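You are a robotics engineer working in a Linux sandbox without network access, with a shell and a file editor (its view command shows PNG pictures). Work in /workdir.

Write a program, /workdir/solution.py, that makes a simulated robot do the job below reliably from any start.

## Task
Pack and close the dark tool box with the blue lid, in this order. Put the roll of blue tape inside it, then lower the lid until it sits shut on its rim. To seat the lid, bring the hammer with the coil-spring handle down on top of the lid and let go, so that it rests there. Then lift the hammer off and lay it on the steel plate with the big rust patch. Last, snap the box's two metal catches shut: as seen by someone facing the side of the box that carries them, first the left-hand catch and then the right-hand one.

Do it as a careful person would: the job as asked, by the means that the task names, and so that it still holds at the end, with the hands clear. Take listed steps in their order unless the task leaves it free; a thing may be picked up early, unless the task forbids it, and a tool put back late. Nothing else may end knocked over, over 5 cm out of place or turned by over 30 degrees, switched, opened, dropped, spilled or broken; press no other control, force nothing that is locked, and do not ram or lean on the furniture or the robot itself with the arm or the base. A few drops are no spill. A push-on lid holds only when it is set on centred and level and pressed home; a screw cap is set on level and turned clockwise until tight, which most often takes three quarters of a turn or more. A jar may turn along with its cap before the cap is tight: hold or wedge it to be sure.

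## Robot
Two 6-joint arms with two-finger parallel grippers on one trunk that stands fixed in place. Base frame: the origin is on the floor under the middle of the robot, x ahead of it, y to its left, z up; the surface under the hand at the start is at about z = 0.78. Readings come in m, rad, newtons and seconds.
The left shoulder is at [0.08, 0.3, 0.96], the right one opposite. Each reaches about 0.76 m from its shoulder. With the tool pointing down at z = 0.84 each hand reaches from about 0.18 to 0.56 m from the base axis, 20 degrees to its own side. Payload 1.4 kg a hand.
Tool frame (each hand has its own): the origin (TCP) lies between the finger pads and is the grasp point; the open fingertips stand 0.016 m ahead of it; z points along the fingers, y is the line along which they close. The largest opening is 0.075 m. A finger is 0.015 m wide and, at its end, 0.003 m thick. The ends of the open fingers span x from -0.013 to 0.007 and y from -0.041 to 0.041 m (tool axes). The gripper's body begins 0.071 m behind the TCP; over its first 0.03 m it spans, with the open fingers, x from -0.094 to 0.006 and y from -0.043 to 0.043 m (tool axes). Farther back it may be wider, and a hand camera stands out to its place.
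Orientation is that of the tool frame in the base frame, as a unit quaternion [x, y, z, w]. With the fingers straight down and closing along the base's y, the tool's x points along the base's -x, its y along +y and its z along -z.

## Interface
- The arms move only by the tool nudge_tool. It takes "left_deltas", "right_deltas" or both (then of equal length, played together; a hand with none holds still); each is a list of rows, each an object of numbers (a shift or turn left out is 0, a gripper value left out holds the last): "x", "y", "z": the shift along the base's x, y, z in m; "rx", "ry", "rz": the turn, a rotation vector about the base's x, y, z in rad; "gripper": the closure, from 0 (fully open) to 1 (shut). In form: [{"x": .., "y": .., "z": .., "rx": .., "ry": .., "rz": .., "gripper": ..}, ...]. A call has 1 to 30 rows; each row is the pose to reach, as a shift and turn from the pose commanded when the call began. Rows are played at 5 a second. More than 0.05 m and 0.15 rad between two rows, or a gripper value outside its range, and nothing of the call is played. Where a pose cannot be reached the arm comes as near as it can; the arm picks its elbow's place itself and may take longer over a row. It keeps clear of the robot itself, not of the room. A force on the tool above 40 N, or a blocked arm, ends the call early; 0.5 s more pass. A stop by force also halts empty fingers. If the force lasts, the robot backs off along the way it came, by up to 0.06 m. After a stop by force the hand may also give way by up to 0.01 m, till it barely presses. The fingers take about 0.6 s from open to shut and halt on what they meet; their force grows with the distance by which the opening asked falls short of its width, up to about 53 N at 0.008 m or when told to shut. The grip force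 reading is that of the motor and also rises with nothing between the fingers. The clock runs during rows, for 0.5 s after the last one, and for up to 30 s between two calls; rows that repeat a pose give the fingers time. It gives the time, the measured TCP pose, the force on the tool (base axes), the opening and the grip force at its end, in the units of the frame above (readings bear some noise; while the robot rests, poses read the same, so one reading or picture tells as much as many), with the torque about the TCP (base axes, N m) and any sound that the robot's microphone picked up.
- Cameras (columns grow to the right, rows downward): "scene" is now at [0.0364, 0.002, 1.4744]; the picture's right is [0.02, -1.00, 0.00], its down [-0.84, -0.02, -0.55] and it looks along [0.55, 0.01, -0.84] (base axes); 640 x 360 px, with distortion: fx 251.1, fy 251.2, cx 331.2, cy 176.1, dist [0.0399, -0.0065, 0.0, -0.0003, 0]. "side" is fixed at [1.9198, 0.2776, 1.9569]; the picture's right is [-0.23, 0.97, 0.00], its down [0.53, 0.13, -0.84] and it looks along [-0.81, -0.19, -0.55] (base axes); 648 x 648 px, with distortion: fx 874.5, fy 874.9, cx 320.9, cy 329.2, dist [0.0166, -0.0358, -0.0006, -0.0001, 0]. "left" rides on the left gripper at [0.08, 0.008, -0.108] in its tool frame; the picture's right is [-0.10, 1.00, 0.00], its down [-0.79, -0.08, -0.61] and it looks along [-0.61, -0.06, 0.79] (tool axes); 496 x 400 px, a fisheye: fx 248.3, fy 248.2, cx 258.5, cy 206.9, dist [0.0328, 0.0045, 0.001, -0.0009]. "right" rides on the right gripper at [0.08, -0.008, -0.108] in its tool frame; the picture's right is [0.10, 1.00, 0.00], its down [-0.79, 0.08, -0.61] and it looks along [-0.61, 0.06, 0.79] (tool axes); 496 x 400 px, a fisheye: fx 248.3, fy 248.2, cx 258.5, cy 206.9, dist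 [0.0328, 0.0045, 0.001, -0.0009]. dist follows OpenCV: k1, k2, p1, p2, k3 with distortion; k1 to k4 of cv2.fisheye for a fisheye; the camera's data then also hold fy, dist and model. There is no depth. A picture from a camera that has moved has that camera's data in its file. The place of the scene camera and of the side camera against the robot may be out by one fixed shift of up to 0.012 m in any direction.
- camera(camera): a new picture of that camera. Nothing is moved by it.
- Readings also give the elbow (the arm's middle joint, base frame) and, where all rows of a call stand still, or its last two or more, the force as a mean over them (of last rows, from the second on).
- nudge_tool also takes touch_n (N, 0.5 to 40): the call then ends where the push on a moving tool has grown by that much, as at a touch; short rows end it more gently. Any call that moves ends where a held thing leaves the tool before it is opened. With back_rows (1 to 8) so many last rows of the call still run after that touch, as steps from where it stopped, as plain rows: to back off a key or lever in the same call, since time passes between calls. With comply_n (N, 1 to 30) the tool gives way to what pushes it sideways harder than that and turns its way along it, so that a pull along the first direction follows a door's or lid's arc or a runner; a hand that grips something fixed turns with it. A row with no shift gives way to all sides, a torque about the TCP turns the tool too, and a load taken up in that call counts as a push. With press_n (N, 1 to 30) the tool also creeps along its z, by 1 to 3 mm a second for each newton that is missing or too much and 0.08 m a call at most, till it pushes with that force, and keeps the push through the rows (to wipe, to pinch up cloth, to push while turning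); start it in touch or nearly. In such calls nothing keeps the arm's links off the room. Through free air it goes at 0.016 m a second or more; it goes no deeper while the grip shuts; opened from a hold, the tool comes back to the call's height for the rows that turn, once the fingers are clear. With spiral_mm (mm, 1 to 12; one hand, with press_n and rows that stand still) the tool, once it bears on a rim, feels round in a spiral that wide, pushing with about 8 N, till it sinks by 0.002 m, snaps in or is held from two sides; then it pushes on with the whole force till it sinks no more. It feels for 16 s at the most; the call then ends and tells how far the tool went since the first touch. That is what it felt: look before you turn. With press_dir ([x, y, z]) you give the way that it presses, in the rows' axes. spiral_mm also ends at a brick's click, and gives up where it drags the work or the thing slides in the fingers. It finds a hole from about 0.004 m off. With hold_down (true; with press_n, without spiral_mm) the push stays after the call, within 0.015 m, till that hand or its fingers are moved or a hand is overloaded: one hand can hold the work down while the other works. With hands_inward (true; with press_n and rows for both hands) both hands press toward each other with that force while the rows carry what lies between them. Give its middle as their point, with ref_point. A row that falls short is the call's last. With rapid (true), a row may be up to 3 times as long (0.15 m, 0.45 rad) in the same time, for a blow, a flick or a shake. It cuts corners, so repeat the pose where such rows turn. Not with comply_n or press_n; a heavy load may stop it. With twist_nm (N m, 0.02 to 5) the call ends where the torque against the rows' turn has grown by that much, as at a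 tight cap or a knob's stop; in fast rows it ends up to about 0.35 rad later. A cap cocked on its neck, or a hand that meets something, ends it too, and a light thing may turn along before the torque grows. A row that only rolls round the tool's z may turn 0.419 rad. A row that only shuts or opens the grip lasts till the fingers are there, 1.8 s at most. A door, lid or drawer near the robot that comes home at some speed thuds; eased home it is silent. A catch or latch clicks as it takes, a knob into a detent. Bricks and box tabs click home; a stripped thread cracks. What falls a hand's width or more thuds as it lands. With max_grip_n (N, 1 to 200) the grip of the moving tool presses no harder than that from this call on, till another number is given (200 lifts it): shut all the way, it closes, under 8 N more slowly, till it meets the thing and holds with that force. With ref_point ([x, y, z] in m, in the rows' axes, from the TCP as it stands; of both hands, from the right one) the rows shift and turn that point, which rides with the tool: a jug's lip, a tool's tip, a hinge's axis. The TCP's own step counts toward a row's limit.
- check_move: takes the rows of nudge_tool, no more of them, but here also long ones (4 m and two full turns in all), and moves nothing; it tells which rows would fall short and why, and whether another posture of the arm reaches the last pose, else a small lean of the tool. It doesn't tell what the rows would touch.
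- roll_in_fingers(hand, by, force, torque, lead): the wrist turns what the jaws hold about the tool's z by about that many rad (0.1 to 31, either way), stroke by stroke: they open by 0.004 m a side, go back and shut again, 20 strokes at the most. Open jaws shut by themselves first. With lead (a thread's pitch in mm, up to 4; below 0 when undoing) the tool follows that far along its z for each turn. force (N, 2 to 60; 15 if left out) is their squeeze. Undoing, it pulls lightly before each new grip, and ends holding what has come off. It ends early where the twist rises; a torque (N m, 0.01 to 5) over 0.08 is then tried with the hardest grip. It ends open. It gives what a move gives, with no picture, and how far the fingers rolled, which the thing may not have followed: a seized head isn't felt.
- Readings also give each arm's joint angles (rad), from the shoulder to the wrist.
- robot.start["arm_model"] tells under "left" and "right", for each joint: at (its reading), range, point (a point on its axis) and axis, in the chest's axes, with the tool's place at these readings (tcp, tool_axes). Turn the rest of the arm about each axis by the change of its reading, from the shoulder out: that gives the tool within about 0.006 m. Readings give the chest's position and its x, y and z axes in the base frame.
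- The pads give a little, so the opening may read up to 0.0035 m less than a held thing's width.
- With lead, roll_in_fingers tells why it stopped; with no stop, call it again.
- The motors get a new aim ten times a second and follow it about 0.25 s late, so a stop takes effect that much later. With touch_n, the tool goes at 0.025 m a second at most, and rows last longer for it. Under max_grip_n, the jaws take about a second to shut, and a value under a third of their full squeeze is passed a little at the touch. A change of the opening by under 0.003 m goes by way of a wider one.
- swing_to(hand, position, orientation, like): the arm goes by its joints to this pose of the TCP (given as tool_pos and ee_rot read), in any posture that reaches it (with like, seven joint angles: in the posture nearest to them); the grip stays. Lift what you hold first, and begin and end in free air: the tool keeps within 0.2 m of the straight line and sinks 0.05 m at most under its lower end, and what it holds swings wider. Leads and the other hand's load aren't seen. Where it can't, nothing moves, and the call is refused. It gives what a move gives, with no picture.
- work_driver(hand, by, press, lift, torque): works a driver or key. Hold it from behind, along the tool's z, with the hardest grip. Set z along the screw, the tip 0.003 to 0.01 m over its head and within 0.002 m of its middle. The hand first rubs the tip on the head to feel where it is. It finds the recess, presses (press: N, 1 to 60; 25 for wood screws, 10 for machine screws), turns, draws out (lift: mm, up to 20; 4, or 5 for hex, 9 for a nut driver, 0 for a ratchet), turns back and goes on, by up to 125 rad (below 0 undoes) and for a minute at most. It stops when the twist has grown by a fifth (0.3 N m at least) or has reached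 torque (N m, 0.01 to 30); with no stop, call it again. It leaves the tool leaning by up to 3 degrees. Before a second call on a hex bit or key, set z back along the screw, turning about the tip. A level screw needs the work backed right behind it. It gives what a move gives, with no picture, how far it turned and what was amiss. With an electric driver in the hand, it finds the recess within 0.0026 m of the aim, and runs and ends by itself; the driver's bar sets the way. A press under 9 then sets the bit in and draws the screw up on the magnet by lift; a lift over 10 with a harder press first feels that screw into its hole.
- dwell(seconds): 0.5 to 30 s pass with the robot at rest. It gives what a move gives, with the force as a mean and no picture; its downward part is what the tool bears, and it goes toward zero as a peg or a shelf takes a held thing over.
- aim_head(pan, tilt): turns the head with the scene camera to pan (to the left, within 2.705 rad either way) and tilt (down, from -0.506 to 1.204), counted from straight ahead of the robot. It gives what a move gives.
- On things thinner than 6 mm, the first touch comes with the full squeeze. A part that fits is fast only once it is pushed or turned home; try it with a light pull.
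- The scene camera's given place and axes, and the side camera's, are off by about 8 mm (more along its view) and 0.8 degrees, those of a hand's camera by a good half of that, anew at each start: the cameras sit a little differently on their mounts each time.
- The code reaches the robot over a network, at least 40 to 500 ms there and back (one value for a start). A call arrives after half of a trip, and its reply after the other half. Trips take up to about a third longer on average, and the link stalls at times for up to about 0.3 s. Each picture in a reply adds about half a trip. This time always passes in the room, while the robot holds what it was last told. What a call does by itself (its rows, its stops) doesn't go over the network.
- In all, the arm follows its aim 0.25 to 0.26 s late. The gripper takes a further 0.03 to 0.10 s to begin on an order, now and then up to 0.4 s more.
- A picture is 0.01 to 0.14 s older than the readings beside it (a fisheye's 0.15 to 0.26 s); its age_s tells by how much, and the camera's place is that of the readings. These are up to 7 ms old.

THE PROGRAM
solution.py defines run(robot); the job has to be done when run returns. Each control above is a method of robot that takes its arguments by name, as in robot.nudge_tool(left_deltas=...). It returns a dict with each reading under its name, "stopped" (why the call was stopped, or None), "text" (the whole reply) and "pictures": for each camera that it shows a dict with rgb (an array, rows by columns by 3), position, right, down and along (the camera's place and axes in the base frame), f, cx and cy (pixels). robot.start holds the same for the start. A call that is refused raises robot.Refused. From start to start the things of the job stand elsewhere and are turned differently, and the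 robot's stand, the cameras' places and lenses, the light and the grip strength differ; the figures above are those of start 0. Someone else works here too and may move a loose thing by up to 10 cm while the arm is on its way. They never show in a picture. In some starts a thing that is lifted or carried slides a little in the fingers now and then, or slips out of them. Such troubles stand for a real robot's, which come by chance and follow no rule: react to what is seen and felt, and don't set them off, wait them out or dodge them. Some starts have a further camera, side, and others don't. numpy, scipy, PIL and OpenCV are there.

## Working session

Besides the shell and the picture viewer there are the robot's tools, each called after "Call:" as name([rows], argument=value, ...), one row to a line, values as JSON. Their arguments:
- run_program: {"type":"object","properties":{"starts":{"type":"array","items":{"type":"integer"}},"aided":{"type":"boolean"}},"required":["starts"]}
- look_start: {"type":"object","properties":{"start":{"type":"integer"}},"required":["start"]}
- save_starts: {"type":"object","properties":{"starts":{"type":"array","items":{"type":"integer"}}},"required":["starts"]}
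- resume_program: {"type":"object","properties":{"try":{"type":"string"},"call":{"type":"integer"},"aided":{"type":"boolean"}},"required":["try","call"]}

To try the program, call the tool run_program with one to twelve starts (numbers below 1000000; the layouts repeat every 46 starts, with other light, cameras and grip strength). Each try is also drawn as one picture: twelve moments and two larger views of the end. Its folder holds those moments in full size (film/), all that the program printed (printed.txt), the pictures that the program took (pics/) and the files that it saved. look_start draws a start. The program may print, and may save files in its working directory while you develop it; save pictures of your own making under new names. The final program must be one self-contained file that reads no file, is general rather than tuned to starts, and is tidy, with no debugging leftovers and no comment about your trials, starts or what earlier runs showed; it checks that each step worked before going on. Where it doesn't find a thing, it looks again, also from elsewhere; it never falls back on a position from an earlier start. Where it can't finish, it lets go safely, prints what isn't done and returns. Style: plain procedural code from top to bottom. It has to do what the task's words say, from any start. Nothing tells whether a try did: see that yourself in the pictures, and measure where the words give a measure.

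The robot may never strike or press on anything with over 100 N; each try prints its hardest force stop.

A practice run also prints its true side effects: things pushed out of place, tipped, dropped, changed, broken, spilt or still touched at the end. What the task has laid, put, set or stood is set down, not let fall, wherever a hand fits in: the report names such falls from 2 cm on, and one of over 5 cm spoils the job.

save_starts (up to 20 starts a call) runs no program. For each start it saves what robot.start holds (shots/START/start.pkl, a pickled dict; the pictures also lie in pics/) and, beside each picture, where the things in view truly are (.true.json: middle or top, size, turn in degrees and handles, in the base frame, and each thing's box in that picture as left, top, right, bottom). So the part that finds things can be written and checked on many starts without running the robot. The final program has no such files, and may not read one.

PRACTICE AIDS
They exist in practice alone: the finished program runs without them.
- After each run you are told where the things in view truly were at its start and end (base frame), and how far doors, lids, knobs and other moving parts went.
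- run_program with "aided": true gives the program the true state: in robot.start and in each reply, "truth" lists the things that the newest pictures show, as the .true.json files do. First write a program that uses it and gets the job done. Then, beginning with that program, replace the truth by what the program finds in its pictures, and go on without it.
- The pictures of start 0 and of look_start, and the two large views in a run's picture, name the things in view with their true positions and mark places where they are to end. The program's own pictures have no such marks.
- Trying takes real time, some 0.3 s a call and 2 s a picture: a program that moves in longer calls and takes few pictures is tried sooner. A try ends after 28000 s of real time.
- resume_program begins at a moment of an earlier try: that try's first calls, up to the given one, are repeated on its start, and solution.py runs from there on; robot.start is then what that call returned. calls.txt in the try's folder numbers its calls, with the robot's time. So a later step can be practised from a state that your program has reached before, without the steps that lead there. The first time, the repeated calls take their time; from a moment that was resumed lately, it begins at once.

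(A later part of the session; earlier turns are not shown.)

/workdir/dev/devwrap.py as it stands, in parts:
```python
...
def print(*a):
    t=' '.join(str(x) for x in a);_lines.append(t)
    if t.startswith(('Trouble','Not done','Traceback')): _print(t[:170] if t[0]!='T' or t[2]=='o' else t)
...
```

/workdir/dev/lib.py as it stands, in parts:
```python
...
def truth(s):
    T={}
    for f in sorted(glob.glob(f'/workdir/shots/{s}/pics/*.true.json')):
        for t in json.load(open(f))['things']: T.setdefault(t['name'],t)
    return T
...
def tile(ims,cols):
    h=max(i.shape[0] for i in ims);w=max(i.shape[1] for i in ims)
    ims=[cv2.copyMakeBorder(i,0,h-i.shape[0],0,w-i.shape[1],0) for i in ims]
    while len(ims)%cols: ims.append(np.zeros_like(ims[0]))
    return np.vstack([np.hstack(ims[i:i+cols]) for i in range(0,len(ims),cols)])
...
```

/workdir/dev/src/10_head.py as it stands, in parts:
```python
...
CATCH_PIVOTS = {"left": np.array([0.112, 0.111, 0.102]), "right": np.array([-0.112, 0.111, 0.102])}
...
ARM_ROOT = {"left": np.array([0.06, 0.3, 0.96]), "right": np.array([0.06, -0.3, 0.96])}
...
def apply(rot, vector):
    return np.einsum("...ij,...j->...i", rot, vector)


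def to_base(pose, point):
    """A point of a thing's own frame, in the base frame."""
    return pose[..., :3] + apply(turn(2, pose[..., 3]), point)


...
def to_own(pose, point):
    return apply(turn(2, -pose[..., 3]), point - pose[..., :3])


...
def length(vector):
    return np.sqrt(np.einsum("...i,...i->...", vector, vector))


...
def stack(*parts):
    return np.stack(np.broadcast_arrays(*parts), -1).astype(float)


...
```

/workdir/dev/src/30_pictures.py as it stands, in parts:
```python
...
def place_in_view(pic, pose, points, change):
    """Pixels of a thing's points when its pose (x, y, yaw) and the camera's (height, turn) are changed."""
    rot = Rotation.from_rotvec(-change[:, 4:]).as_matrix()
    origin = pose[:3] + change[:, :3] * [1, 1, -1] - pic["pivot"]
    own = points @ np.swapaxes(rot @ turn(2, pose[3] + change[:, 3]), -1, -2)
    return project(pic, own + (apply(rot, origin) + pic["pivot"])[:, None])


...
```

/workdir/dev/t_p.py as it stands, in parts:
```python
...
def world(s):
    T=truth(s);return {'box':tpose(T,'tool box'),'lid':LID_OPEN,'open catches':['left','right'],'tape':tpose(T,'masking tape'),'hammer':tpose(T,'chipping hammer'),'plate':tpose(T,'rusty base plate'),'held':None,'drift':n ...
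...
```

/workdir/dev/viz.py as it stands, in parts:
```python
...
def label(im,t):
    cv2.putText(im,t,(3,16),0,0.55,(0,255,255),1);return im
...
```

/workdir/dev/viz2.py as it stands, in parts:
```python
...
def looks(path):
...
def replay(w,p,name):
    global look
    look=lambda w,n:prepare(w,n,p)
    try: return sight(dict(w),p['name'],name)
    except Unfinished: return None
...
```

```bash
cd /workdir; ls; ls runs 2>/dev/null | tail -20; ls dev; cat dev/viz2.py; cat dev/t_catch.py; cat dev/t_cv.py; cat dev/t_p.py; cat dev/t_c.py; cat dev/par.sh; cat dev/moves.py; cat dev/showlog.py; cat dev/pick.py
```

```text
__pycache__
dev
pics
runs
shots
solution.py
start0
008_start20
009_start20
010_start20
010_start6
011_start0
011_start16
011_start19
011_start2
011_start29
011_start3
011_start36
011_start40
012_start46
012_start48
012_start49
012_start65
012_start75
012_start82
012_start86
012_start89
build.sh
cheat.py
devwrap.py
ed.py
exp1.py
exp2.py
exp3.py
exp_common.py
lib.py
m0.png
m1.png
mont.py
moves.py
par.sh
pick.py
showlog.py
src
summ.py
t_all.py
t_arm.py
t_ask.py
t_box.py
t_c.py
t_cal.py
t_catch.py
t_cue.py
t_cv.py
t_find.py
t_geo.py
t_h.py
t_ham.py
t_held.py
t_lid.py
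t_moved.py
t_num.py
t_p.py
t_p2.py
t_s.py
t_sp.py
t_t.py
t_v.py
t_why.py
viz.py
viz2.py
import sys; sys.path.insert(0,'/workdir/dev')
from lib import *
loadsrc(globals());exec(open('/workdir/dev/viz.py').read())
np.set_printoptions(precision=2,suppress=True,linewidth=250)
NAMES={'tape':'masking tape','hammer':'chipping hammer','plate':'rusty base plate','box':'tool box'}
def looks(path):
    "yield (index, doing, w, raw picture, truth) for each look of a logged run"
    log=pickle.load(open(path+'/log.pkl','rb'));notes={i:(d,s) for i,d,s in pickle.load(open(path+'/notes.pkl','rb'))};T={};reading=None
    for i,(n,k,r) in enumerate(log):
        if 'left_tool_pos' in r: reading=r
        for t in r.get('truth',[]): T[t['name']]=t
        if i in notes:
            d,s=notes[i];w=dict(s,reading=reading);p=dict(r['pictures'][k['camera']]);p['rgb']=cv2.imdecode(p['png'],1);p['name']=k['camera']
            yield i,d,w,p,dict(T)
def true_of(T,name):
    t=T.get(NAMES[name])
    if t is None: return None
    if name=='box': return np.array([*t['centre'][:2],BENCH,wrap(np.radians(t['yaw']+180))])
    return np.array([*t['centre'][:2],BENCH+(BOX_HEIGHT+LID_HEIGHT if t['centre'][2]>0.94 else 0),0 if name=='tape' else np.radians(t['yaw'])])
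def err_of(T,name,pose):
    t=true_of(T,name)
    if t is None: return np.zeros(4,int)
    e=pose-t;per=np.pi if name=='plate' else 2*np.pi;e[3]=0 if name=='tape' else (e[3]+per/2)%per-per/2
    return np.round(e*[1000,1000,1000,57.3]).astype(int)
_fe=fit_edges;last={}
def fit_edges(pic,pose,edges_of,*a,**k):
    r=_fe(pic,pose,edges_of,*a,**k);last.update(pic=pic,pose=pose,edges_of=edges_of,r=r);return r
def replay(w,p,name):
    global look
    look=lambda w,n:prepare(w,n,p)
    try: return sight(dict(w),p['name'],name)
    except Unfinished: return None
if __name__=='__main__':
    ims=[];want=sys.argv[1].split(',')
    for path in sys.argv[2:]:
        for i,d,w,p,T in looks(path):
            if d and d[0]=='sight' and (d[1] in want or str(i) in want):
                replay(w,p,d[1]);r=last['r']
                ims.append(label(draw_fit(last['pic'],last['pose'],r[2],last['edges_of'],1.0),'%s #%d %.2f %s'%(path.split('/')[-1],i,r[1],err_of(T,d[1],r[0]))))
    cv2.imwrite('/workdir/dev/m0.png',tile(ims,4))
import sys; sys.path.insert(0,'/workdir/dev')
from viz2 import *
path='/workdir/runs/'+sys.argv[1];log=pickle.load(open(path+'/log.pkl','rb'));n=int(sys.argv[2]) if len(sys.argv)>2 else 1
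L=[(i,d,w,p,T) for i,d,w,p,T in looks(path) if d and d[0]=='sight' and d[1]=='box' and p['name']=='left' and w['plate'] is not None]
for a,d,w,p,T in L[:n]:
    box=replay(w,p,'box');side=w['open catches'][0];print(sys.argv[1],side,'box',box,'true',true_of(T,'box'),'askew',np.degrees(last['r'][2][4:]))
    if box is None: continue
    for i in range(a,min(a+16,len(log))):
        nm,k,r=log[i]
        if 'left_tool_pos' not in r: continue
        if len(k.get('left_deltas',[]))>14: break
        R=Rotation.from_quat(r['left_ee_rot']).as_matrix();tip=np.array(r['left_tool_pos'])+R@[-0.002,0,0.011];q=joints_now({'reading':r},'left')
        tb=[t for t in r.get('truth',[]) if t['name']=='tool box']
        print('  ',i,(1000*(to_own(box,tip)-CATCH_PIVOTS[side])).astype(int),'F',np.round(turn(2,-box[3])@r['left_contact_force']).astype(int),'q',q,r.get('heard',''),*[str(v)[:60] for x,v in r.items() if 'short' in str(v) and x!='text'],(r['stopped'] or '')[:50],tb[0]['centre'][:2] if tb else '')
import sys; sys.path.insert(0,'/workdir/dev')
from viz2 import *
ims=[]
for run in sys.argv[1:]:
    path='/workdir/runs/'+run
    L=[(i,d,w,p,T) for i,d,w,p,T in looks(path) if d and d[0]=='sight' and d[1]=='box' and p['name']=='left' and w['plate'] is not None]
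    for a,d,w,p,T in L[:1]:
        replay(w,p,'box');r=last['r'];k=1.6
        im=draw_fit(last['pic'],last['pose'],r[2],last['edges_of'],k,g=0.5,mask=False)
        for side in ('left','right'):
            c=CATCH_PIVOTS[side]+np.array([[-.02,0,0],[.02,0,0],[.02,.046,0],[-.02,.046,0]])
            cv2.polylines(im,[((place_in_view(last['pic'],last['pose'],c,r[2][None])[0]+.5)*k).astype(np.int32)],True,(0,0,255),1)
        tcp,rot=tool_pose(w,'left');u=(project(last['pic'],(tcp+rot@[-0.003,0,0.016])[None])[0]+.5)*k;cv2.circle(im,tuple(u.astype(int)),3,(255,0,255),-1)
        ims.append(label(im[:480,80:720],'%s %.2f'%(run,r[1])))
cv2.imwrite('/workdir/dev/m0.png',tile(ims,3))
import sys,time; sys.path.insert(0,'/workdir/dev')
from lib import *
loadsrc(globals())
np.set_printoptions(precision=2,suppress=True,linewidth=200)
def world(s):
    T=truth(s);return {'box':tpose(T,'tool box'),'lid':LID_OPEN,'open catches':['left','right'],'tape':tpose(T,'masking tape'),'hammer':tpose(T,'chipping hammer'),'plate':tpose(T,'rusty base plate'),'held':None,'drift':np.zeros(3),'bench':to_base(tpose(T,'masking tape'),ring(TAPE_OUTER,0))},T
if __name__=='__main__':
  for s in eval(sys.argv[1]):
    w,T=world(s);t=time.time();w['lid']=0;w['tape']=None;b=plan_seating(w);t1=time.time()
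    w['hammer']=within(w['box'],b[3]);c=plan_laying(w,lambda p:0*p[...,0])
    print(s,'| seat %.2f'%b[0],b[2][0],b[2][1][:,2],b[3],'| lay %.2f'%c[0],c[2][0],c[2][1][:,2],'yaw own %.0f base %.0f'%(np.degrees(wrap(c[3][3])),np.degrees(wrap(c[3][3]+w['plate'][3]))),'%.0f %.0f'%(t1-t,time.time()-t1),flush=True)
import sys; sys.path.insert(0,'/workdir/dev')
from t_why import *
for s in eval(sys.argv[1]):
    w,T=world(s);w['lid']=0;w['tape']=w['hammer']=None;d=plan_catch(w,'left')
    if d[1]>0.7:
        print(s,'%.2f'%d[1],d[0])
        if d[1]>1.3:
            for st in (0,4): print('    ',why('left',*catch_push(w['box'],'left',st,d[0]),tool_balls(2*abs(d[0][0])),obstacles({**w,'open catches':['right']})))
#!/bin/bash
export OMP_NUM_THREADS=1 OPENBLAS_NUM_THREADS=1
python3 $1 "range(0,46,2)" > /tmp/a.txt 2>&1 &
python3 $1 "range(1,46,2)" > /tmp/b.txt 2>&1; wait; sort -s -n /tmp/a.txt /tmp/b.txt
"moves.py rundirs: calls in which things moved without being held"
import sys,pickle,numpy as np
for path in sys.argv[1:]:
    log=pickle.load(open(path+'/log.pkl','rb'));P={};out=[]
    for i,(n,k,r) in enumerate(log):
        for t in r.get('truth',[]):
            nm=t['name']
            if nm not in('tool box','rusty base plate','masking tape','chipping hammer'): continue
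            c=np.array(t['centre'])
            if nm in P:
                d=c-P[nm][0];held=nm in('masking tape','chipping hammer') and 'left_width' in r and any(0.003<r[h+'_width']<0.03 and np.linalg.norm(np.array(r[h+'_tool_pos'])-c)<0.12 for h in('left','right'))
                if np.linalg.norm(d)>0.004 and not held and not P[nm][2]: out.append('#%d(%s,%d rows,since #%d) %s %s'%(i,'L' if 'left_deltas' in k else 'R' if 'right_deltas' in k else n,len(k.get('left_deltas',k.get('right_deltas',[]))),P[nm][1],nm.split()[-1],(d*1000).astype(int).tolist()))
            else: held=False
            P[nm]=(c,i,held)
    print(path.split('/')[-1],'; '.join(out[:8]))
import sys,pickle,numpy as np
np.set_printoptions(precision=3,suppress=True,linewidth=200)
log=pickle.load(open(sys.argv[1]+'/log.pkl','rb'));h=sys.argv[2];a,b=int(sys.argv[3]),int(sys.argv[4])
for i,(n,k,r) in enumerate(log):
    if not a<=i<=b: continue
    if 'left_tool_pos' not in r: print(i,n,k);continue
    d=k.get(h+'_deltas');last=None if not d else {x:round(v,3) for x,v in d[-1].items() if abs(v)>5e-4 or x=='gripper'}
    print(i,n[:5],r['time'],d and len(d),last,{x:v for x,v in k.items() if 'deltas' not in x and x!='press_dir'},'->',r[h+'_tool_pos'],'F',r[h+'_contact_force'],'w',r[h+'_width'],r[h+'_finger_force'],(r.get('stopped') or '')[:70],r.get('heard',''))
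"pick.py scale cols run:index,index ... : sightings with their fits"
import sys; sys.path.insert(0,'/workdir/dev')
from viz2 import *
k=float(sys.argv[1]);ims=[]
for a in sys.argv[3:]:
    run,ids=a.split(':');ids=[int(i) for i in ids.split(',')]
    for i,d,w,p,T in looks('/workdir/runs/'+run):
        if i in ids:
            if d and d[0]=='sight':
                replay(w,p,d[1]);r=last['r'];im=draw_fit(last['pic'],last['pose'],r[2],last['edges_of'],1.0);t='%.2f %s'%(r[1],err_of(T,d[1],r[0]))
            else: im=np.clip(255*(p['rgb'][:,:,::-1]/255.)**.7,0,255).astype(np.uint8);t=''
            ims.append(label(cv2.resize(im[:330] if im.shape[0]==400 else im,None,fx=k,fy=k,interpolation=cv2.INTER_AREA),'%s #%d %s'%(run.split('start')[1],i,t)))
cv2.imwrite('/workdir/dev/m0.png',tile(ims,int(sys.argv[2])))
```

```bash
cd /workdir; tail -32 runs/012_start49/dev.txt | cut -c1-220; cat dev/viz.py | head -40; cat dev/lib.py; cat dev/t_why.py
```

```text
   #20 t47 shut right 0.0191
Traceback (most recent call last):
  File "solution.py", line 1459, in run
    try: _run(rec)
         ~~~~^^^^^
  File "solution.py", line 1367, in run
    if attempt(w, aim, step):
       ~~~~~~~^^^^^^^^^^^^^^
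  File "solution.py", line 1350, in attempt
    step(w)
    ~~~~^^^
  File "solution.py", line 1252, in pack_tape
    place = move(w, "tape", "box", plan_tape(w))
  File "solution.py", line 1226, in move
    set_down(w, within(sight(w, hand, support), place), final_hold)
                       ~~~~~^^^^^^^^^^^^^^^^^^
  File "solution.py", line 1428, in g
    try: r=f(w,*a)
           ~^^^^^^
  File "solution.py", line 1148, in sight
    pose, score, _ = fit_edges(pic, guess, edges_of, shift, twist)
                     ~~~~~~~~~^^^^^^^^^^^^^^^^^^^^^^^^^^^^^^^^^^^^
  File "solution.py", line 1416, in g
    r=f(*a,**k);_scores.append(round(float(r[1]),2));return r
  File "solution.py", line 394, in fit_edges
    keep = sample(pic["free"], here) > 0.9
           ~~~~~~^^^^^^^^^^^^^^^^^^^
  File "solution.py", line 267, in sample
    grid = pixels.reshape(-1, pixels.shape[-2], 2).astype(np.float32)
           ~~~~~~~~~~~~~~^^^^^^^^^^^^^^^^^^^^^^^^^
ValueError: cannot reshape array of size 0 into shape (0,2)

def draw_fit(pic,pose,change,edges_of,k=1.5,g=0.7,mask=True):
    im=np.clip(255*(pic['rgb'][:,:,::-1]/255.)**g,0,255).astype(np.uint8)
    if mask:
        cs,_=cv2.findContours(pic['free'].astype(np.uint8),cv2.RETR_LIST,cv2.CHAIN_APPROX_NONE);im=np.ascontiguousarray(im);cv2.drawContours(im,cs,-1,(255,0,255),1)
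    im=cv2.resize(im,None,fx=k,fy=k,interpolation=cv2.INTER_CUBIC)
    seen=pose+change[:4]*[1,1,-1,1]
    eye=pic['pivot']+Rotation.from_rotvec(change[4:]).apply(pic['position']-pic['pivot'])
    e=edges_of(to_own(seen,eye),5/pic['f'])
    for p in place_in_view(pic,pose,e[:,:3],change[None])[0]:
        cv2.circle(im,(int((p[0]+.5)*k),int((p[1]+.5)*k)),1,(0,255,0),-1)
    return im
def label(im,t):
    cv2.putText(im,t,(3,16),0,0.55,(0,255,255),1);return im
def run_pics(path):
    "yield (index, w, pic, truth) for each picture of a logged run"
    log=pickle.load(open(path+'/log.pkl','rb'));w={};T={}
    for i,(n,k,r) in enumerate(log):
        if r is None: continue
        if 'left_tool_pos' in r: w['reading']=r
        for t in r.get('truth',[]): T[t['name']]=t
        if n=='camera' and k['camera']!='side':
            p=dict(r['pictures'][k['camera']])
            if p.get('rgb') is None: p['rgb']=cv2.imdecode(p['png'],1)
            yield i,w,prepare(w,k['camera'],p),dict(T)
def draw_pose(pic,pose,edges_of,k=1.0,im=None):
    return draw_fit(pic,pose,np.zeros(7),edges_of,k)
import json,pickle,glob,numpy as np,cv2
from scipy.spatial.transform import Rotation as Rot
def truth(s):
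    T={}
    for f in sorted(glob.glob(f'/workdir/shots/{s}/pics/*.true.json')):
        for t in json.load(open(f))['things']: T.setdefault(t['name'],t)
    return T
def start(s): return pickle.load(open(f'/workdir/shots/{s}/start.pkl','rb'))
def project(c,P):
    P=np.asarray(P,float); d=P-np.asarray(c['position'])
    x=d@np.asarray(c['right']);y=d@np.asarray(c['down']);z=d@np.asarray(c['along'])
    k=c['dist']
    if c['model']=='fisheye':
        r=np.hypot(x,y)+1e-12; t=np.arctan2(r,z);t2=t*t
        s=t*(1+t2*(k[0]+t2*(k[1]+t2*(k[2]+t2*k[3]))))/r; a=x*s;b=y*s
    else:
        x=x/z;y=y/z;r2=x*x+y*y;s=1+r2*(k[0]+r2*(k[1]+r2*k[4]))
        a=x*s+2*k[2]*x*y+k[3]*(r2+2*x*x);b=y*s+k[2]*(r2+2*y*y)+2*k[3]*x*y
    return np.stack([c['f']*a+c['cx'],c['fy']*b+c['cy']],-1)
def loadpic(path):
    c=json.load(open(path.replace('.png','.json')))
    c['rgb']=cv2.imread(path)[:,:,::-1].copy()
    for k in ('position','right','down','along','dist'): c[k]=np.array(c[k])
    return c
def rect(c,o,e1,e2,r1,r2,res,grid=0.02,g=0.7):
    a=np.arange(r1[0],r1[1],res);b=np.arange(r2[1],r2[0],-res)
    A,B=np.meshgrid(a,b)
    uv=project(c,np.asarray(o)+A[...,None]*np.asarray(e1)+B[...,None]*np.asarray(e2)).astype(np.float32)
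    im=cv2.remap(np.ascontiguousarray(c['rgb'][:,:,::-1]),uv[...,0],uv[...,1],cv2.INTER_CUBIC)
    im=np.clip(255*(im/255.)**g,0,255).astype(np.uint8)
    if grid:
        for x in np.arange(np.ceil(r1[0]/grid),r1[1]/grid):
            for y in np.arange(np.ceil(r2[0]/grid),r2[1]/grid):
                cv2.circle(im,(int(round((x*grid-r1[0])/res)),int(round((r2[1]-y*grid)/res))),3 if (x%5==0 and y%5==0) else 1,(0,0,255) if x==0 or y==0 else (0,255,255),-1)
    return im
def boxframe(T):
    b=T['tool box'];y=np.radians(b['yaw']+180)
    l=T['tool box lid']
    d=np.array(b['centre'][:2])-np.array(l['pivot'][:2])
    if 'left tool box catch' in T and 'right tool box catch' in T:
        d=np.array(T['left tool box catch']['pivot'])-np.array(T['right tool box catch']['pivot']); y=np.arctan2(d[1],d[0])
    return np.array([b['centre'][0],b['centre'][1],0]),np.array([np.cos(y),np.sin(y),0]),np.array([-np.sin(y),np.cos(y),0])
def tile(ims,cols):
    h=max(i.shape[0] for i in ims);w=max(i.shape[1] for i in ims)
    ims=[cv2.copyMakeBorder(i,0,h-i.shape[0],0,w-i.shape[1],0) for i in ims]
    while len(ims)%cols: ims.append(np.zeros_like(ims[0]))
    return np.vstack([np.hstack(ims[i:i+cols]) for i in range(0,len(ims),cols)])
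from scipy.optimize import least_squares
import itertools
def moved_cam(c,x,about=None):
    R=Rot.from_rotvec(x[3:6]).as_matrix();c=dict(c)
    p=np.array(c['position']);a=p if about is None else np.array(about)
    c['position']=a+R@(p-a)+x[:3]
    for k in ('right','down','along'): c[k]=R@np.array(c[k])
    return c
def corners(t):
    y=np.radians(t['yaw']);R=Rot.from_euler('z',y).as_matrix()
    return np.array(t['centre'])+(np.array(list(itertools.product((-.5,.5),repeat=3)))*t['size'])@R.T
def truecam(c,things,about=None,verbose=False):
    ts=[t for t in things if 'box' in t and 'size' in t and t['tilt'] in (0,1,2,180)]
    if len(ts)<2: return None
    C=[corners(t) for t in ts];B=np.array([t['box'] for t in ts],float)
    h,w=c['rgb'].shape[:2]
    ok=(B>[-50,-50,-50,-50])&(B<[w+50,h+50,w+50,h+50])
    def res(x):
        cc=moved_cam(c,x,about);r=[]
        for k in C:
            uv=project(cc,k);r.append(np.r_[uv.min(0),uv.max(0)])
        return np.r_[((np.array(r)-B)*ok).ravel()/0.5,x[:3]/0.01,x[3:]/0.05]
    s=least_squares(res,np.zeros(6),loss='soft_l1')
    if verbose: print([t['name'] for t in ts],np.round(s.fun[:-6].reshape(-1,4)*0.5,1))
    return moved_cam(c,s.x,about),s.x,np.median(np.abs(s.fun[:-6]))*0.5,len(ts)
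def loadsrc(g,*skip):
    for f in sorted(glob.glob('/workdir/dev/src/*.py')):
        exec(compile(open(f).read(),f,'exec'),g)
def tpose(T,name):
    if name=='tool box':
        o,U,V=boxframe(T);return np.array([o[0],o[1],0.78,np.arctan2(U[1],U[0])])
    t=T[name];return np.array([t['centre'][0],t['centre'][1],0.78,np.radians(t['yaw'])])
import sys; sys.path.insert(0,'/workdir/dev')
from t_p import *
def why(hand,tcp,rot,balls,blocks):
    q,spare=joint_angles(hand,tcp,rot);c,r=arm_balls(hand,q,balls);free=np.minimum(distance_to(blocks,c)-r,c[...,2]-BENCH-r)
    back=np.r_[length(balls[:,:3]),np.full(12,0.17)];m=back>0.06;i=np.where(m,free,9).argmin()
    return 'cost %.2f spare %.0f strain %.2f gap %.0f ball %d/%d z %s q %s'%(awkwardness(hand,tcp,rot,balls,blocks),spare*1000,joint_strain(q),free[i]*1000,i,len(balls),rot[:,2],q)
if __name__=='__main__':
  for s in eval(sys.argv[1]):
    w,T=world(s);a=plan_tape(w);g=within(w['box'],a[3]);tcp,rot=tool_at(g,a[4]);print(s,a[0],a[1],a[3])
    for r in (0,0.025,0.06,0.1,0.153): print('  ',r,why(a[1],*raised(a[1],tcp,rot,r),tool_balls(0.036),box_blocks(w,w['lid'])))
```

```bash
cd /workdir; python3 - <<'E'
import sys; sys.path.insert(0,'dev')
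from t_p import *
for s in range(46):
    w,T=world(s)
    b=w['box']
    print(s,'box %.3f %.3f %4.0f'%(b[0],b[1],np.degrees(b[3])),'far catch',to_base(b,CATCH_PIVOTS['left'])[:2],'dist %.3f'%length(to_base(b,CATCH_PIVOTS['left'])[:2]-ARM_ROOT['left'][:2]),'plate',w['plate'][:2],'ham',w['hammer'][:2],'%4.0f'%np.degrees(w['hammer'][3]),'tape',w['tape'][:2])
E
```

```text
0 box 0.569 -0.060    4 far catch [0.67 0.06] dist 0.659 plate [ 0.61 -0.36] ham [0.65 0.27]   -7 tape [0.41 0.16]
1 box 0.568 -0.046    3 far catch [0.67 0.07] dist 0.657 plate [ 0.47 -0.34] ham [0.42 0.29] -180 tape [0.26 0.16]
2 box 0.643 -0.091  -13 far catch [ 0.78 -0.01] dist 0.780 plate [ 0.51 -0.39] ham [0.46 0.25]  -19 tape [0.34 0.01]
3 box 0.592 -0.072    5 far catch [0.69 0.05] dist 0.681 plate [ 0.65 -0.33] ham [0.61 0.34]  173 tape [0.55 0.14]
4 box 0.520 -0.153    0 far catch [ 0.63 -0.04] dist 0.666 plate [ 0.34 -0.5 ] ham [0.52 0.27]  175 tape [0.31 0.02]
5 box 0.539 -0.154  -10 far catch [ 0.67 -0.06] dist 0.708 plate [ 0.49 -0.43] ham [0.55 0.2 ]  -94 tape [0.34 0.15]
6 box 0.496 -0.048    4 far catch [0.6  0.07] dist 0.588 plate [ 0.41 -0.28] ham [0.47 0.3 ] -180 tape [0.31 0.17]
7 box 0.563 -0.067   -7 far catch [0.69 0.03] dist 0.684 plate [ 0.37 -0.32] ham [0.52 0.35] -180 tape [0.36 0.23]
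8 box 0.574 -0.020    0 far catch [0.69 0.09] dist 0.660 plate [ 0.49 -0.3 ] ham [0.62 0.25]  -98 tape [0.4  0.23]
9 box 0.595 -0.128    2 far catch [ 0.7  -0.01] dist 0.716 plate [ 0.51 -0.35] ham [0.62 0.19] -106 tape [0.34 0.13]
10 box 0.520 -0.111    0 far catch [0.63 0.  ] dist 0.646 plate [ 0.37 -0.54] ham [0.39 0.25]   -6 tape [0.31 0.06]
11 box 0.520 -0.035    0 far catch [0.63 0.08] dist 0.614 plate [ 0.47 -0.34] ham [0.5  0.23]  -91 tape [0.31 0.14]
12 box 0.564 -0.070    0 far catch [0.68 0.04] dist 0.668 plate [ 0.4  -0.32] ham [0.58 0.2 ]   80 tape [0.38 0.18]
13 box 0.612 -0.087   -3 far catch [0.73 0.02] dist 0.726 plate [ 0.37 -0.44] ham [0.49 0.22]  107 tape [0.29 0.12]
14 box 0.520 -0.061    0 far catch [0.63 0.05] dist 0.624 plate [ 0.43 -0.29] ham [0.47 0.23] -180 tape [0.31 0.11]
15 box 0.581 -0.050    2 far catch [0.69 0.07] dist 0.671 plate [ 0.4  -0.41] ham [0.45 0.32] -167 tape [0.37 0.14]
16 box 0.484 -0.277    1 far catch [ 0.59 -0.16] dist 0.707 plate [ 0.28 -0.47] ham [0.47 0.14]   93 tape [ 0.26 -0.04]
17 box 0.534 -0.190  -10 far catch [ 0.66 -0.1 ] dist 0.725 plate [ 0.37 -0.52] ham [0.41 0.22] -177 tape [0.31 0.03]
18 box 0.520 -0.188    0 far catch [ 0.63 -0.08] dist 0.685 plate [ 0.52 -0.47] ham [0.6 0.1]   72 tape [ 0.31 -0.02]
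19 box 0.683 -0.066   14 far catch [0.77 0.07] dist 0.742 plate [ 0.5  -0.39] ham [0.65 0.25]  -83 tape [0.31 0.18]
20 box 0.546 -0.070    0 far catch [0.66 0.04] dist 0.652 plate [ 0.47 -0.31] ham [0.46 0.26]  -10 tape [0.34 0.1 ]
21 box 0.505 -0.204    8 far catch [ 0.6  -0.08] dist 0.661 plate [ 0.44 -0.45] ham [0.61 0.1 ] -164 tape [0.36 0.03]
22 box 0.470 -0.051    0 far catch [0.58 0.06] dist 0.575 plate [ 0.47 -0.46] ham [0.42 0.24] -180 tape [0.26 0.12]
23 box 0.520 -0.004    0 far catch [0.63 0.11] dist 0.604 plate [ 0.35 -0.25] ham [0.47 0.29] -180 tape [0.31 0.17]
24 box 0.533 -0.156   -2 far catch [ 0.65 -0.05] dist 0.683 plate [ 0.39 -0.39] ham [0.53 0.23] -180 tape [0.28 0.07]
25 box 0.535 -0.035   -6 far catch [0.66 0.06] dist 0.644 plate [ 0.39 -0.37] ham [0.48 0.34]  166 tape [0.36 0.17]
26 box 0.572 -0.070    0 far catch [0.68 0.04] dist 0.676 plate [ 0.38 -0.28] ham [0.49 0.26]    4 tape [0.26 0.14]
27 box 0.501 -0.070    0 far catch [0.61 0.04] dist 0.611 plate [ 0.46 -0.34] ham [0.41 0.27] -167 tape [0.29 0.1 ]
28 box 0.552 -0.053    9 far catch [0.65 0.07] dist 0.627 plate [ 0.35 -0.3 ] ham [0.44 0.37]    1 tape [0.34 0.16]
29 box 0.654 0.052  -20 far catch [0.8  0.12] dist 0.760 plate [ 0.45 -0.23] ham [0.46 0.35]  -20 tape [0.31 0.07]
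30 box 0.614 -0.067  -10 far catch [0.74 0.02] dist 0.736 plate [ 0.39 -0.38] ham [0.58 0.26]   90 tape [0.4  0.15]
31 box 0.620 -0.008  -11 far catch [0.75 0.08] dist 0.726 plate [ 0.49 -0.29] ham [0.54 0.23] -180 tape [0.26 0.05]
32 box 0.528 -0.070    0 far catch [0.64 0.04] dist 0.635 plate [ 0.53 -0.28] ham [0.49 0.23]  -85 tape [0.25 0.04]
33 box 0.620 -0.102   14 far catch [0.7  0.03] dist 0.695 plate [ 0.34 -0.55] ham [0.49 0.2 ] -174 tape [ 0.3  -0.03]
34 box 0.570 -0.140    0 far catch [ 0.68 -0.03] dist 0.704 plate [ 0.48 -0.36] ham [0.54 0.21]   71 tape [0.33 0.07]
35 box 0.505 -0.143   15 far catch [ 0.58 -0.01] dist 0.608 plate [ 0.54 -0.39] ham [0.52 0.24]    0 tape [0.43 0.1 ]
36 box 0.629 -0.173   10 far catch [ 0.72 -0.04] dist 0.744 plate [ 0.47 -0.43] ham [0.56 0.17]   80 tape [0.39 0.11]
37 box 0.552 -0.120    0 far catch [ 0.66 -0.01] dist 0.678 plate [ 0.48 -0.38] ham [0.52 0.15]   96 tape [0.28 0.15]
38 box 0.576 0.040    3 far catch [0.68 0.16] dist 0.638 plate [ 0.53 -0.33] ham [0.56 0.32]   86 tape [0.39 0.25]
39 box 0.518 -0.125   -3 far catch [ 0.64 -0.02] dist 0.659 plate [ 0.3  -0.36] ham [0.48 0.2 ]   96 tape [0.31 0.1 ]
40 box 0.642 -0.176   14 far catch [ 0.72 -0.04] dist 0.746 plate [ 0.37 -0.46] ham [0.54 0.13]   22 tape [ 0.32 -0.1 ]
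41 box 0.577 -0.070    0 far catch [0.69 0.04] dist 0.680 plate [ 0.38 -0.35] ham [0.57 0.2 ]  -86 tape [0.32 0.15]
42 box 0.519 -0.070    0 far catch [0.63 0.04] dist 0.627 plate [ 0.45 -0.34] ham [0.47 0.21]   84 tape [0.31 0.1 ]
43 box 0.668 -0.120    0 far catch [ 0.78 -0.01] dist 0.784 plate [ 0.51 -0.48] ham [0.62 0.15]  -94 tape [0.36 0.05]
44 box 0.549 -0.070    0 far catch [0.66 0.04] dist 0.654 plate [ 0.52 -0.29] ham [0.58 0.2 ] -137 tape [0.34 0.1 ]
45 box 0.520 0.063    0 far catch [0.63 0.17] dist 0.586 plate [ 0.4  -0.36] ham [0.47 0.36] -180 tape [0.31 0.23]
```

```bash
cd /workdir; python3 dev/t_cv.py 012_start46 012_start48 012_start82 012_start86 012_start75 012_start89
```

```text
(no output)
```

View /workdir/dev/m0.png

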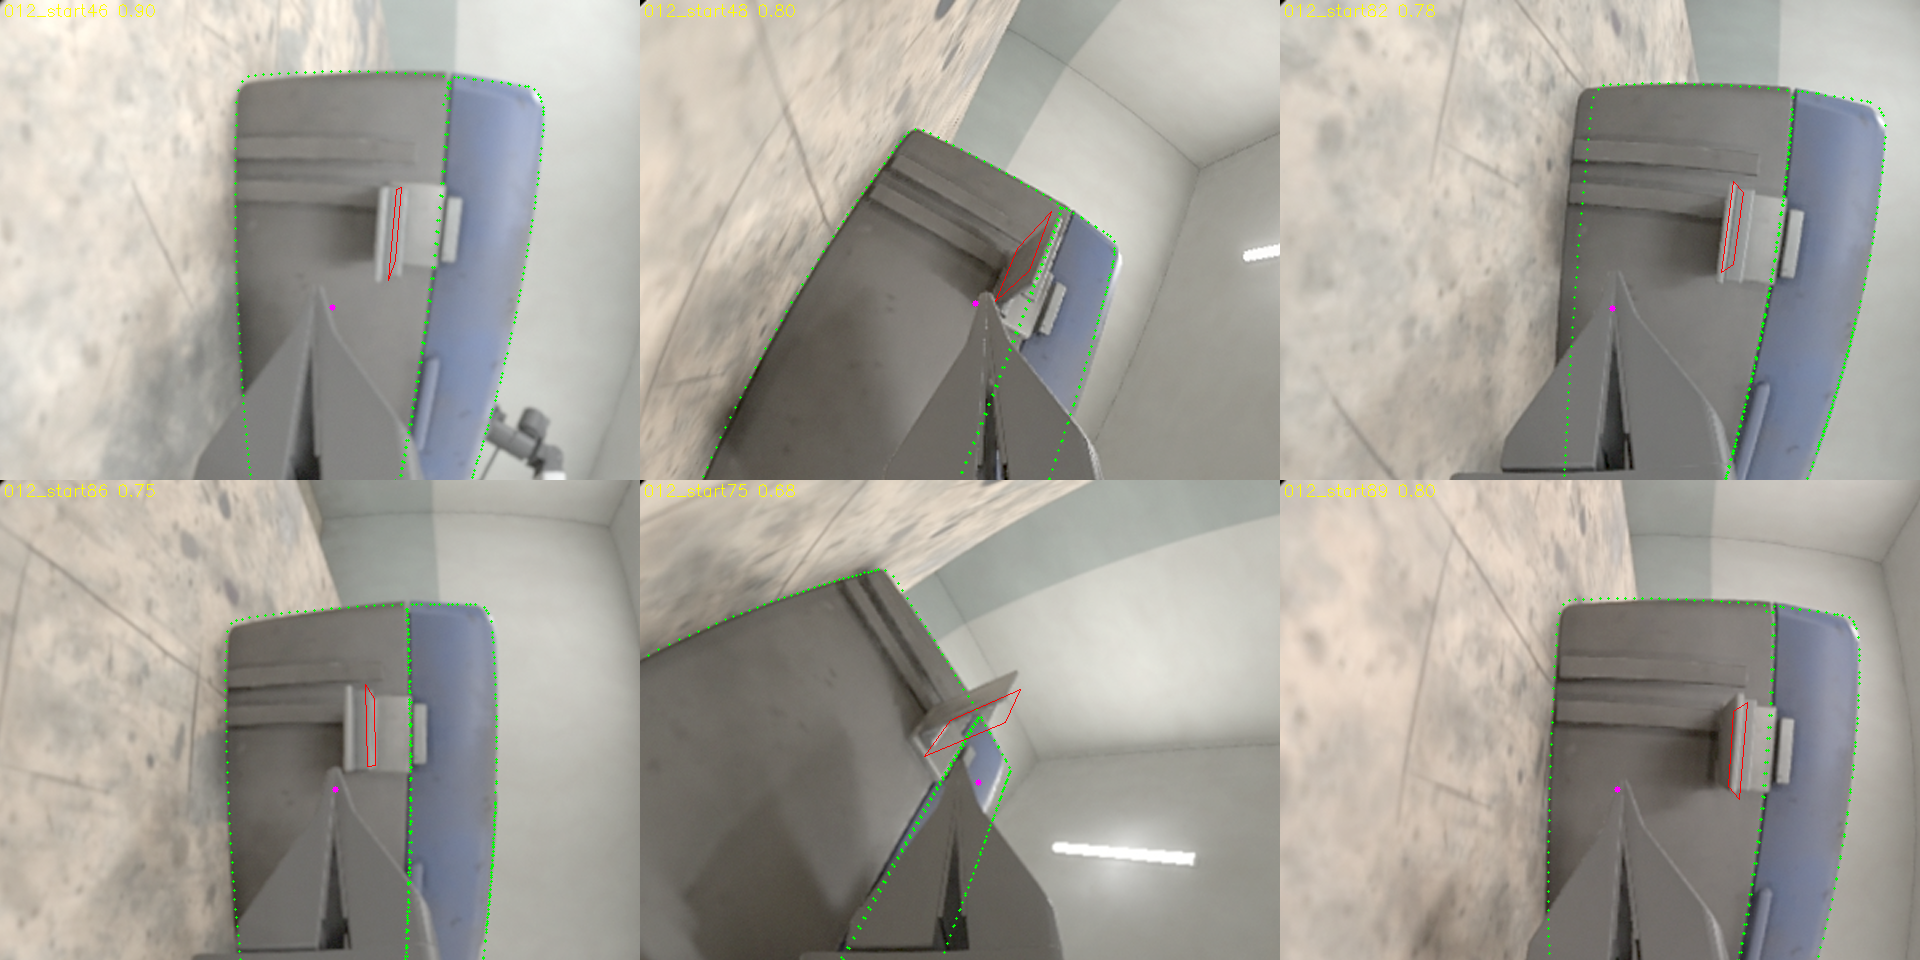

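```bash
cd /workdir; cat > dev/t_rect.py <<'E'
import sys; sys.path.insert(0,'/workdir/dev')
from viz2 import *
ims=[]
for run in sys.argv[1:]:
    path='/workdir/runs/'+run
    L=[(i,d,w,p,T) for i,d,w,p,T in looks(path) if d and d[0]=='sight' and d[1]=='box' and p['name']=='left' and w['plate'] is not None]
    for a,d,w,p,T in (L[0],L[-1]):
        replay(w,p,'box');r=last['r'];side=w['open catches'][0];cx=CATCH_PIVOTS[side][0]
        xs=cx+np.arange(0.04,-0.04,-0.00025);zs=np.arange(0.15,0.07,-0.00025)
        P=stack(xs[None],0.105,zs[:,None]);uv=place_in_view(last['pic'],last['pose'],P.reshape(-1,3),r[2][None])[0].reshape(len(zs),len(xs),2).astype(np.float32)
        im=cv2.remap(np.ascontiguousarray(p['rgb'][:,:,::-1]),uv,None,cv2.INTER_CUBIC);im=np.clip(255*(im/255.)**.5,0,255).astype(np.uint8)
        for u in range(0,320,40):
            for v in range(0,320,40): cv2.circle(im,(u,v),1,(0,0,255) if u==160 or v==200 else (0,255,0),-1)
        seen=last['pose']+r[2][:4]*[1,1,-1,1];pic=last['pic'];eye=pic['pivot']+Rotation.from_rotvec(r[2][4:]).apply(pic['position']-pic['pivot'])
        ims.append(label(im,'%s %s %s'%(run[9:],side,((to_own(seen,eye)-[cx,0,0])*1000).astype(int))))
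cv2.imwrite('/workdir/dev/m0.png',tile(ims,5))
E
python3 dev/t_rect.py 012_start46 012_start48 012_start86 012_start65 011_start3
```

```text
Traceback (most recent call last):
  File "/workdir/dev/t_rect.py", line 7, in <module>
    for a,d,w,p,T in (L[0],L[-1]):
                      ~^^^
IndexError: list index out of range
```

View /workdir/dev/m0.png

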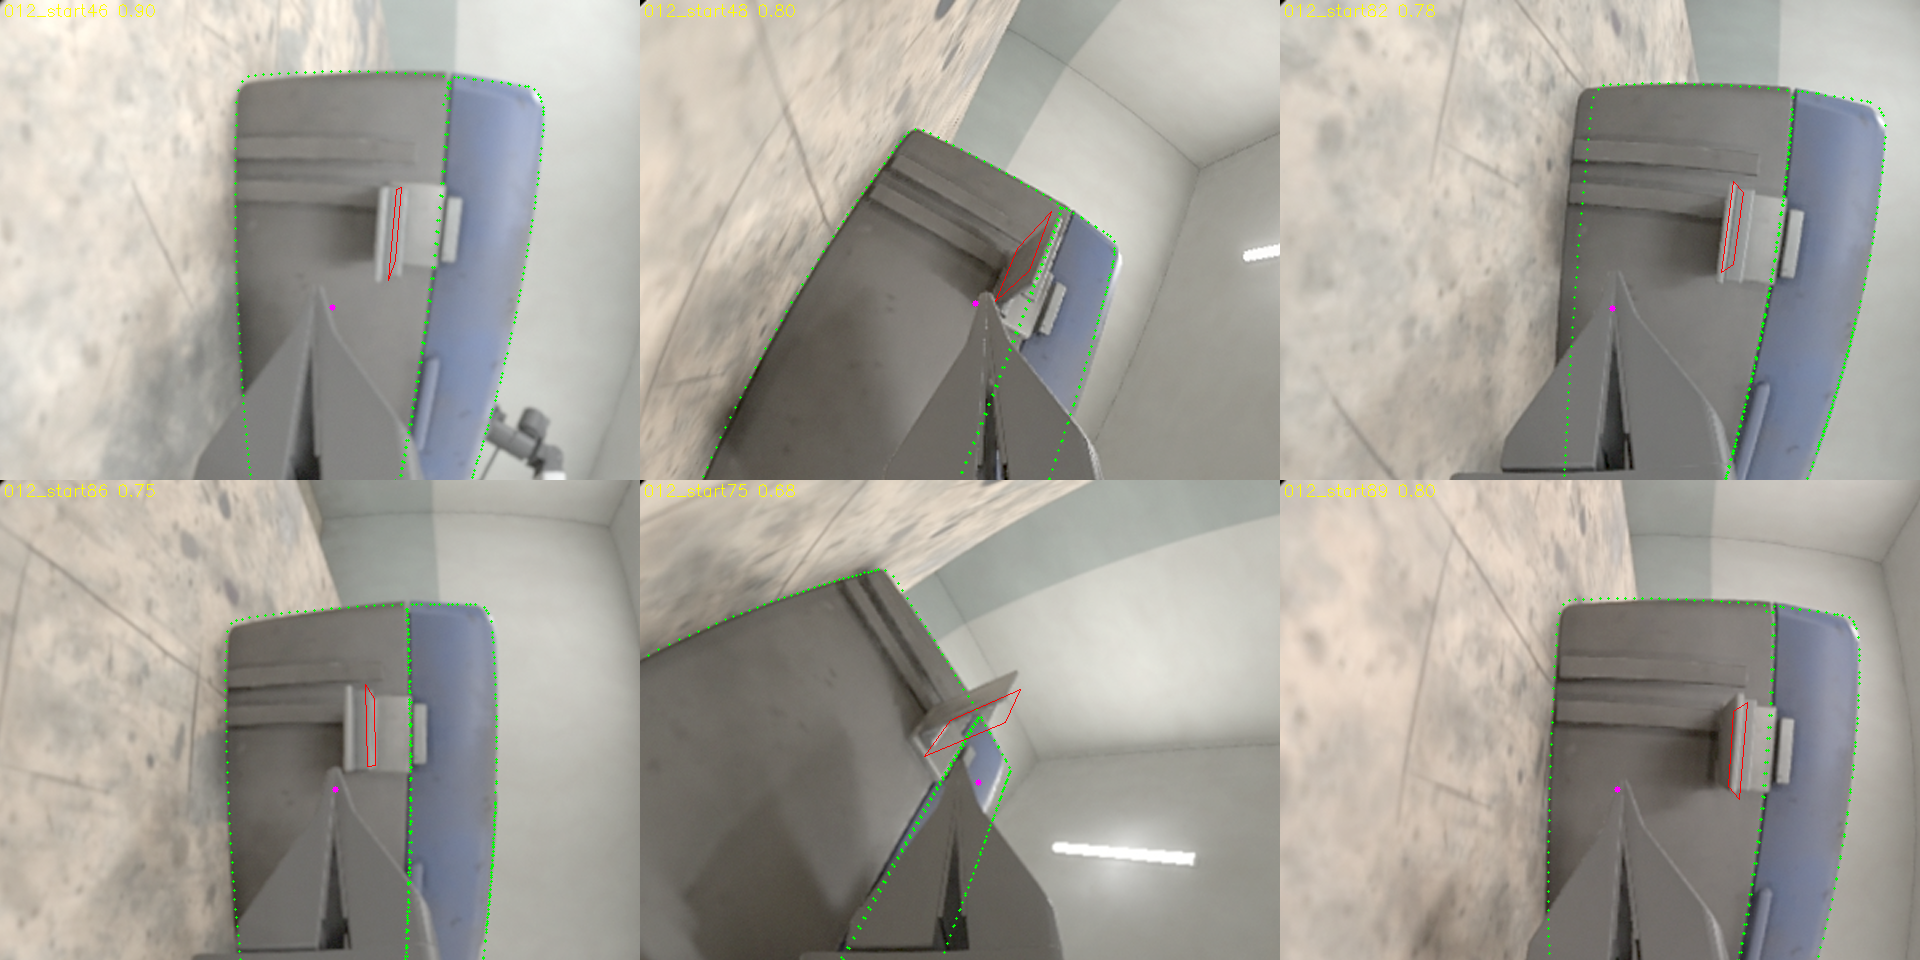

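```bash
cd /workdir; python3 - <<'E'
import sys; sys.path.insert(0,'dev')
from t_p import *
T=truth(1)
for k in T:
    if 'box' in k: print(T[k])
E
grep -h -i catch runs/012_start46/*.txt | tail -8 | cut -c1-300; ls runs/012_start46
```

```text
{'name': 'tool box', 'centre': [0.568, -0.046, 0.841], 'size': [0.4, 0.208, 0.123], 'yaw': -177.0, 'tilt': 0, 'foot_top_z': [0.78, 0.903], 'box': [-35, 136, 158, 381]}
{'name': 'tool box lid', 'centre': [0.576, -0.22, 0.998], 'handles': [[0.575, -0.213, 1.109]], 'moves': 'turns', 'axis': [1.0, 0.04, 0.0], 'pivot': [0.573, -0.152, 0.904], 'now': 105.0, 'shut_open': [0.0, 105.0], 'box': [-31, 282, 115, 477]}
{'name': 'left tool box catch', 'centre': [0.674, 0.088, 0.879], 'handles': [[0.673, 0.114, 0.877]], 'moves': 'turns', 'axis': [-1.0, -0.04, 0.0], 'pivot': [0.675, 0.07, 0.882], 'now': 90.0, 'shut_open': [0.0, 90.0], 'box': [119, 340, 154, 361]}
{'name': 'right tool box catch', 'centre': [0.451, 0.079, 0.879], 'handles': [[0.449, 0.104, 0.877]], 'moves': 'turns', 'axis': [-1.0, -0.04, 0.0], 'pivot': [0.451, 0.06, 0.882], 'now': 90.0, 'shut_open': [0.0, 90.0], 'box': [15, 236, 74, 280]}
   plan_catch 1s 0.14 [ 0.     0.    -1.321  0.214  1.488  0.003  0.002  0.003]
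Done: snap the left catch
   plan_catch 1s 0.11 [ 0.     0.    -1.352  0.427 -1.571 -0.    -0.     0.   ]
Done: snap the right catch
calls.txt
dev.txt
film
film.png
log.pkl
notes.pkl
pics
printed.txt
solution.py
```

```bash
cd /workdir; python3 dev/t_rect.py 012_start46 012_start48 012_start86 012_start65 012_start89 && python3 - <<'E'
import cv2
im=cv2.imread('/workdir/dev/m0.png');print(im.shape)
E
```

```text
(640, 1600, 3)
```

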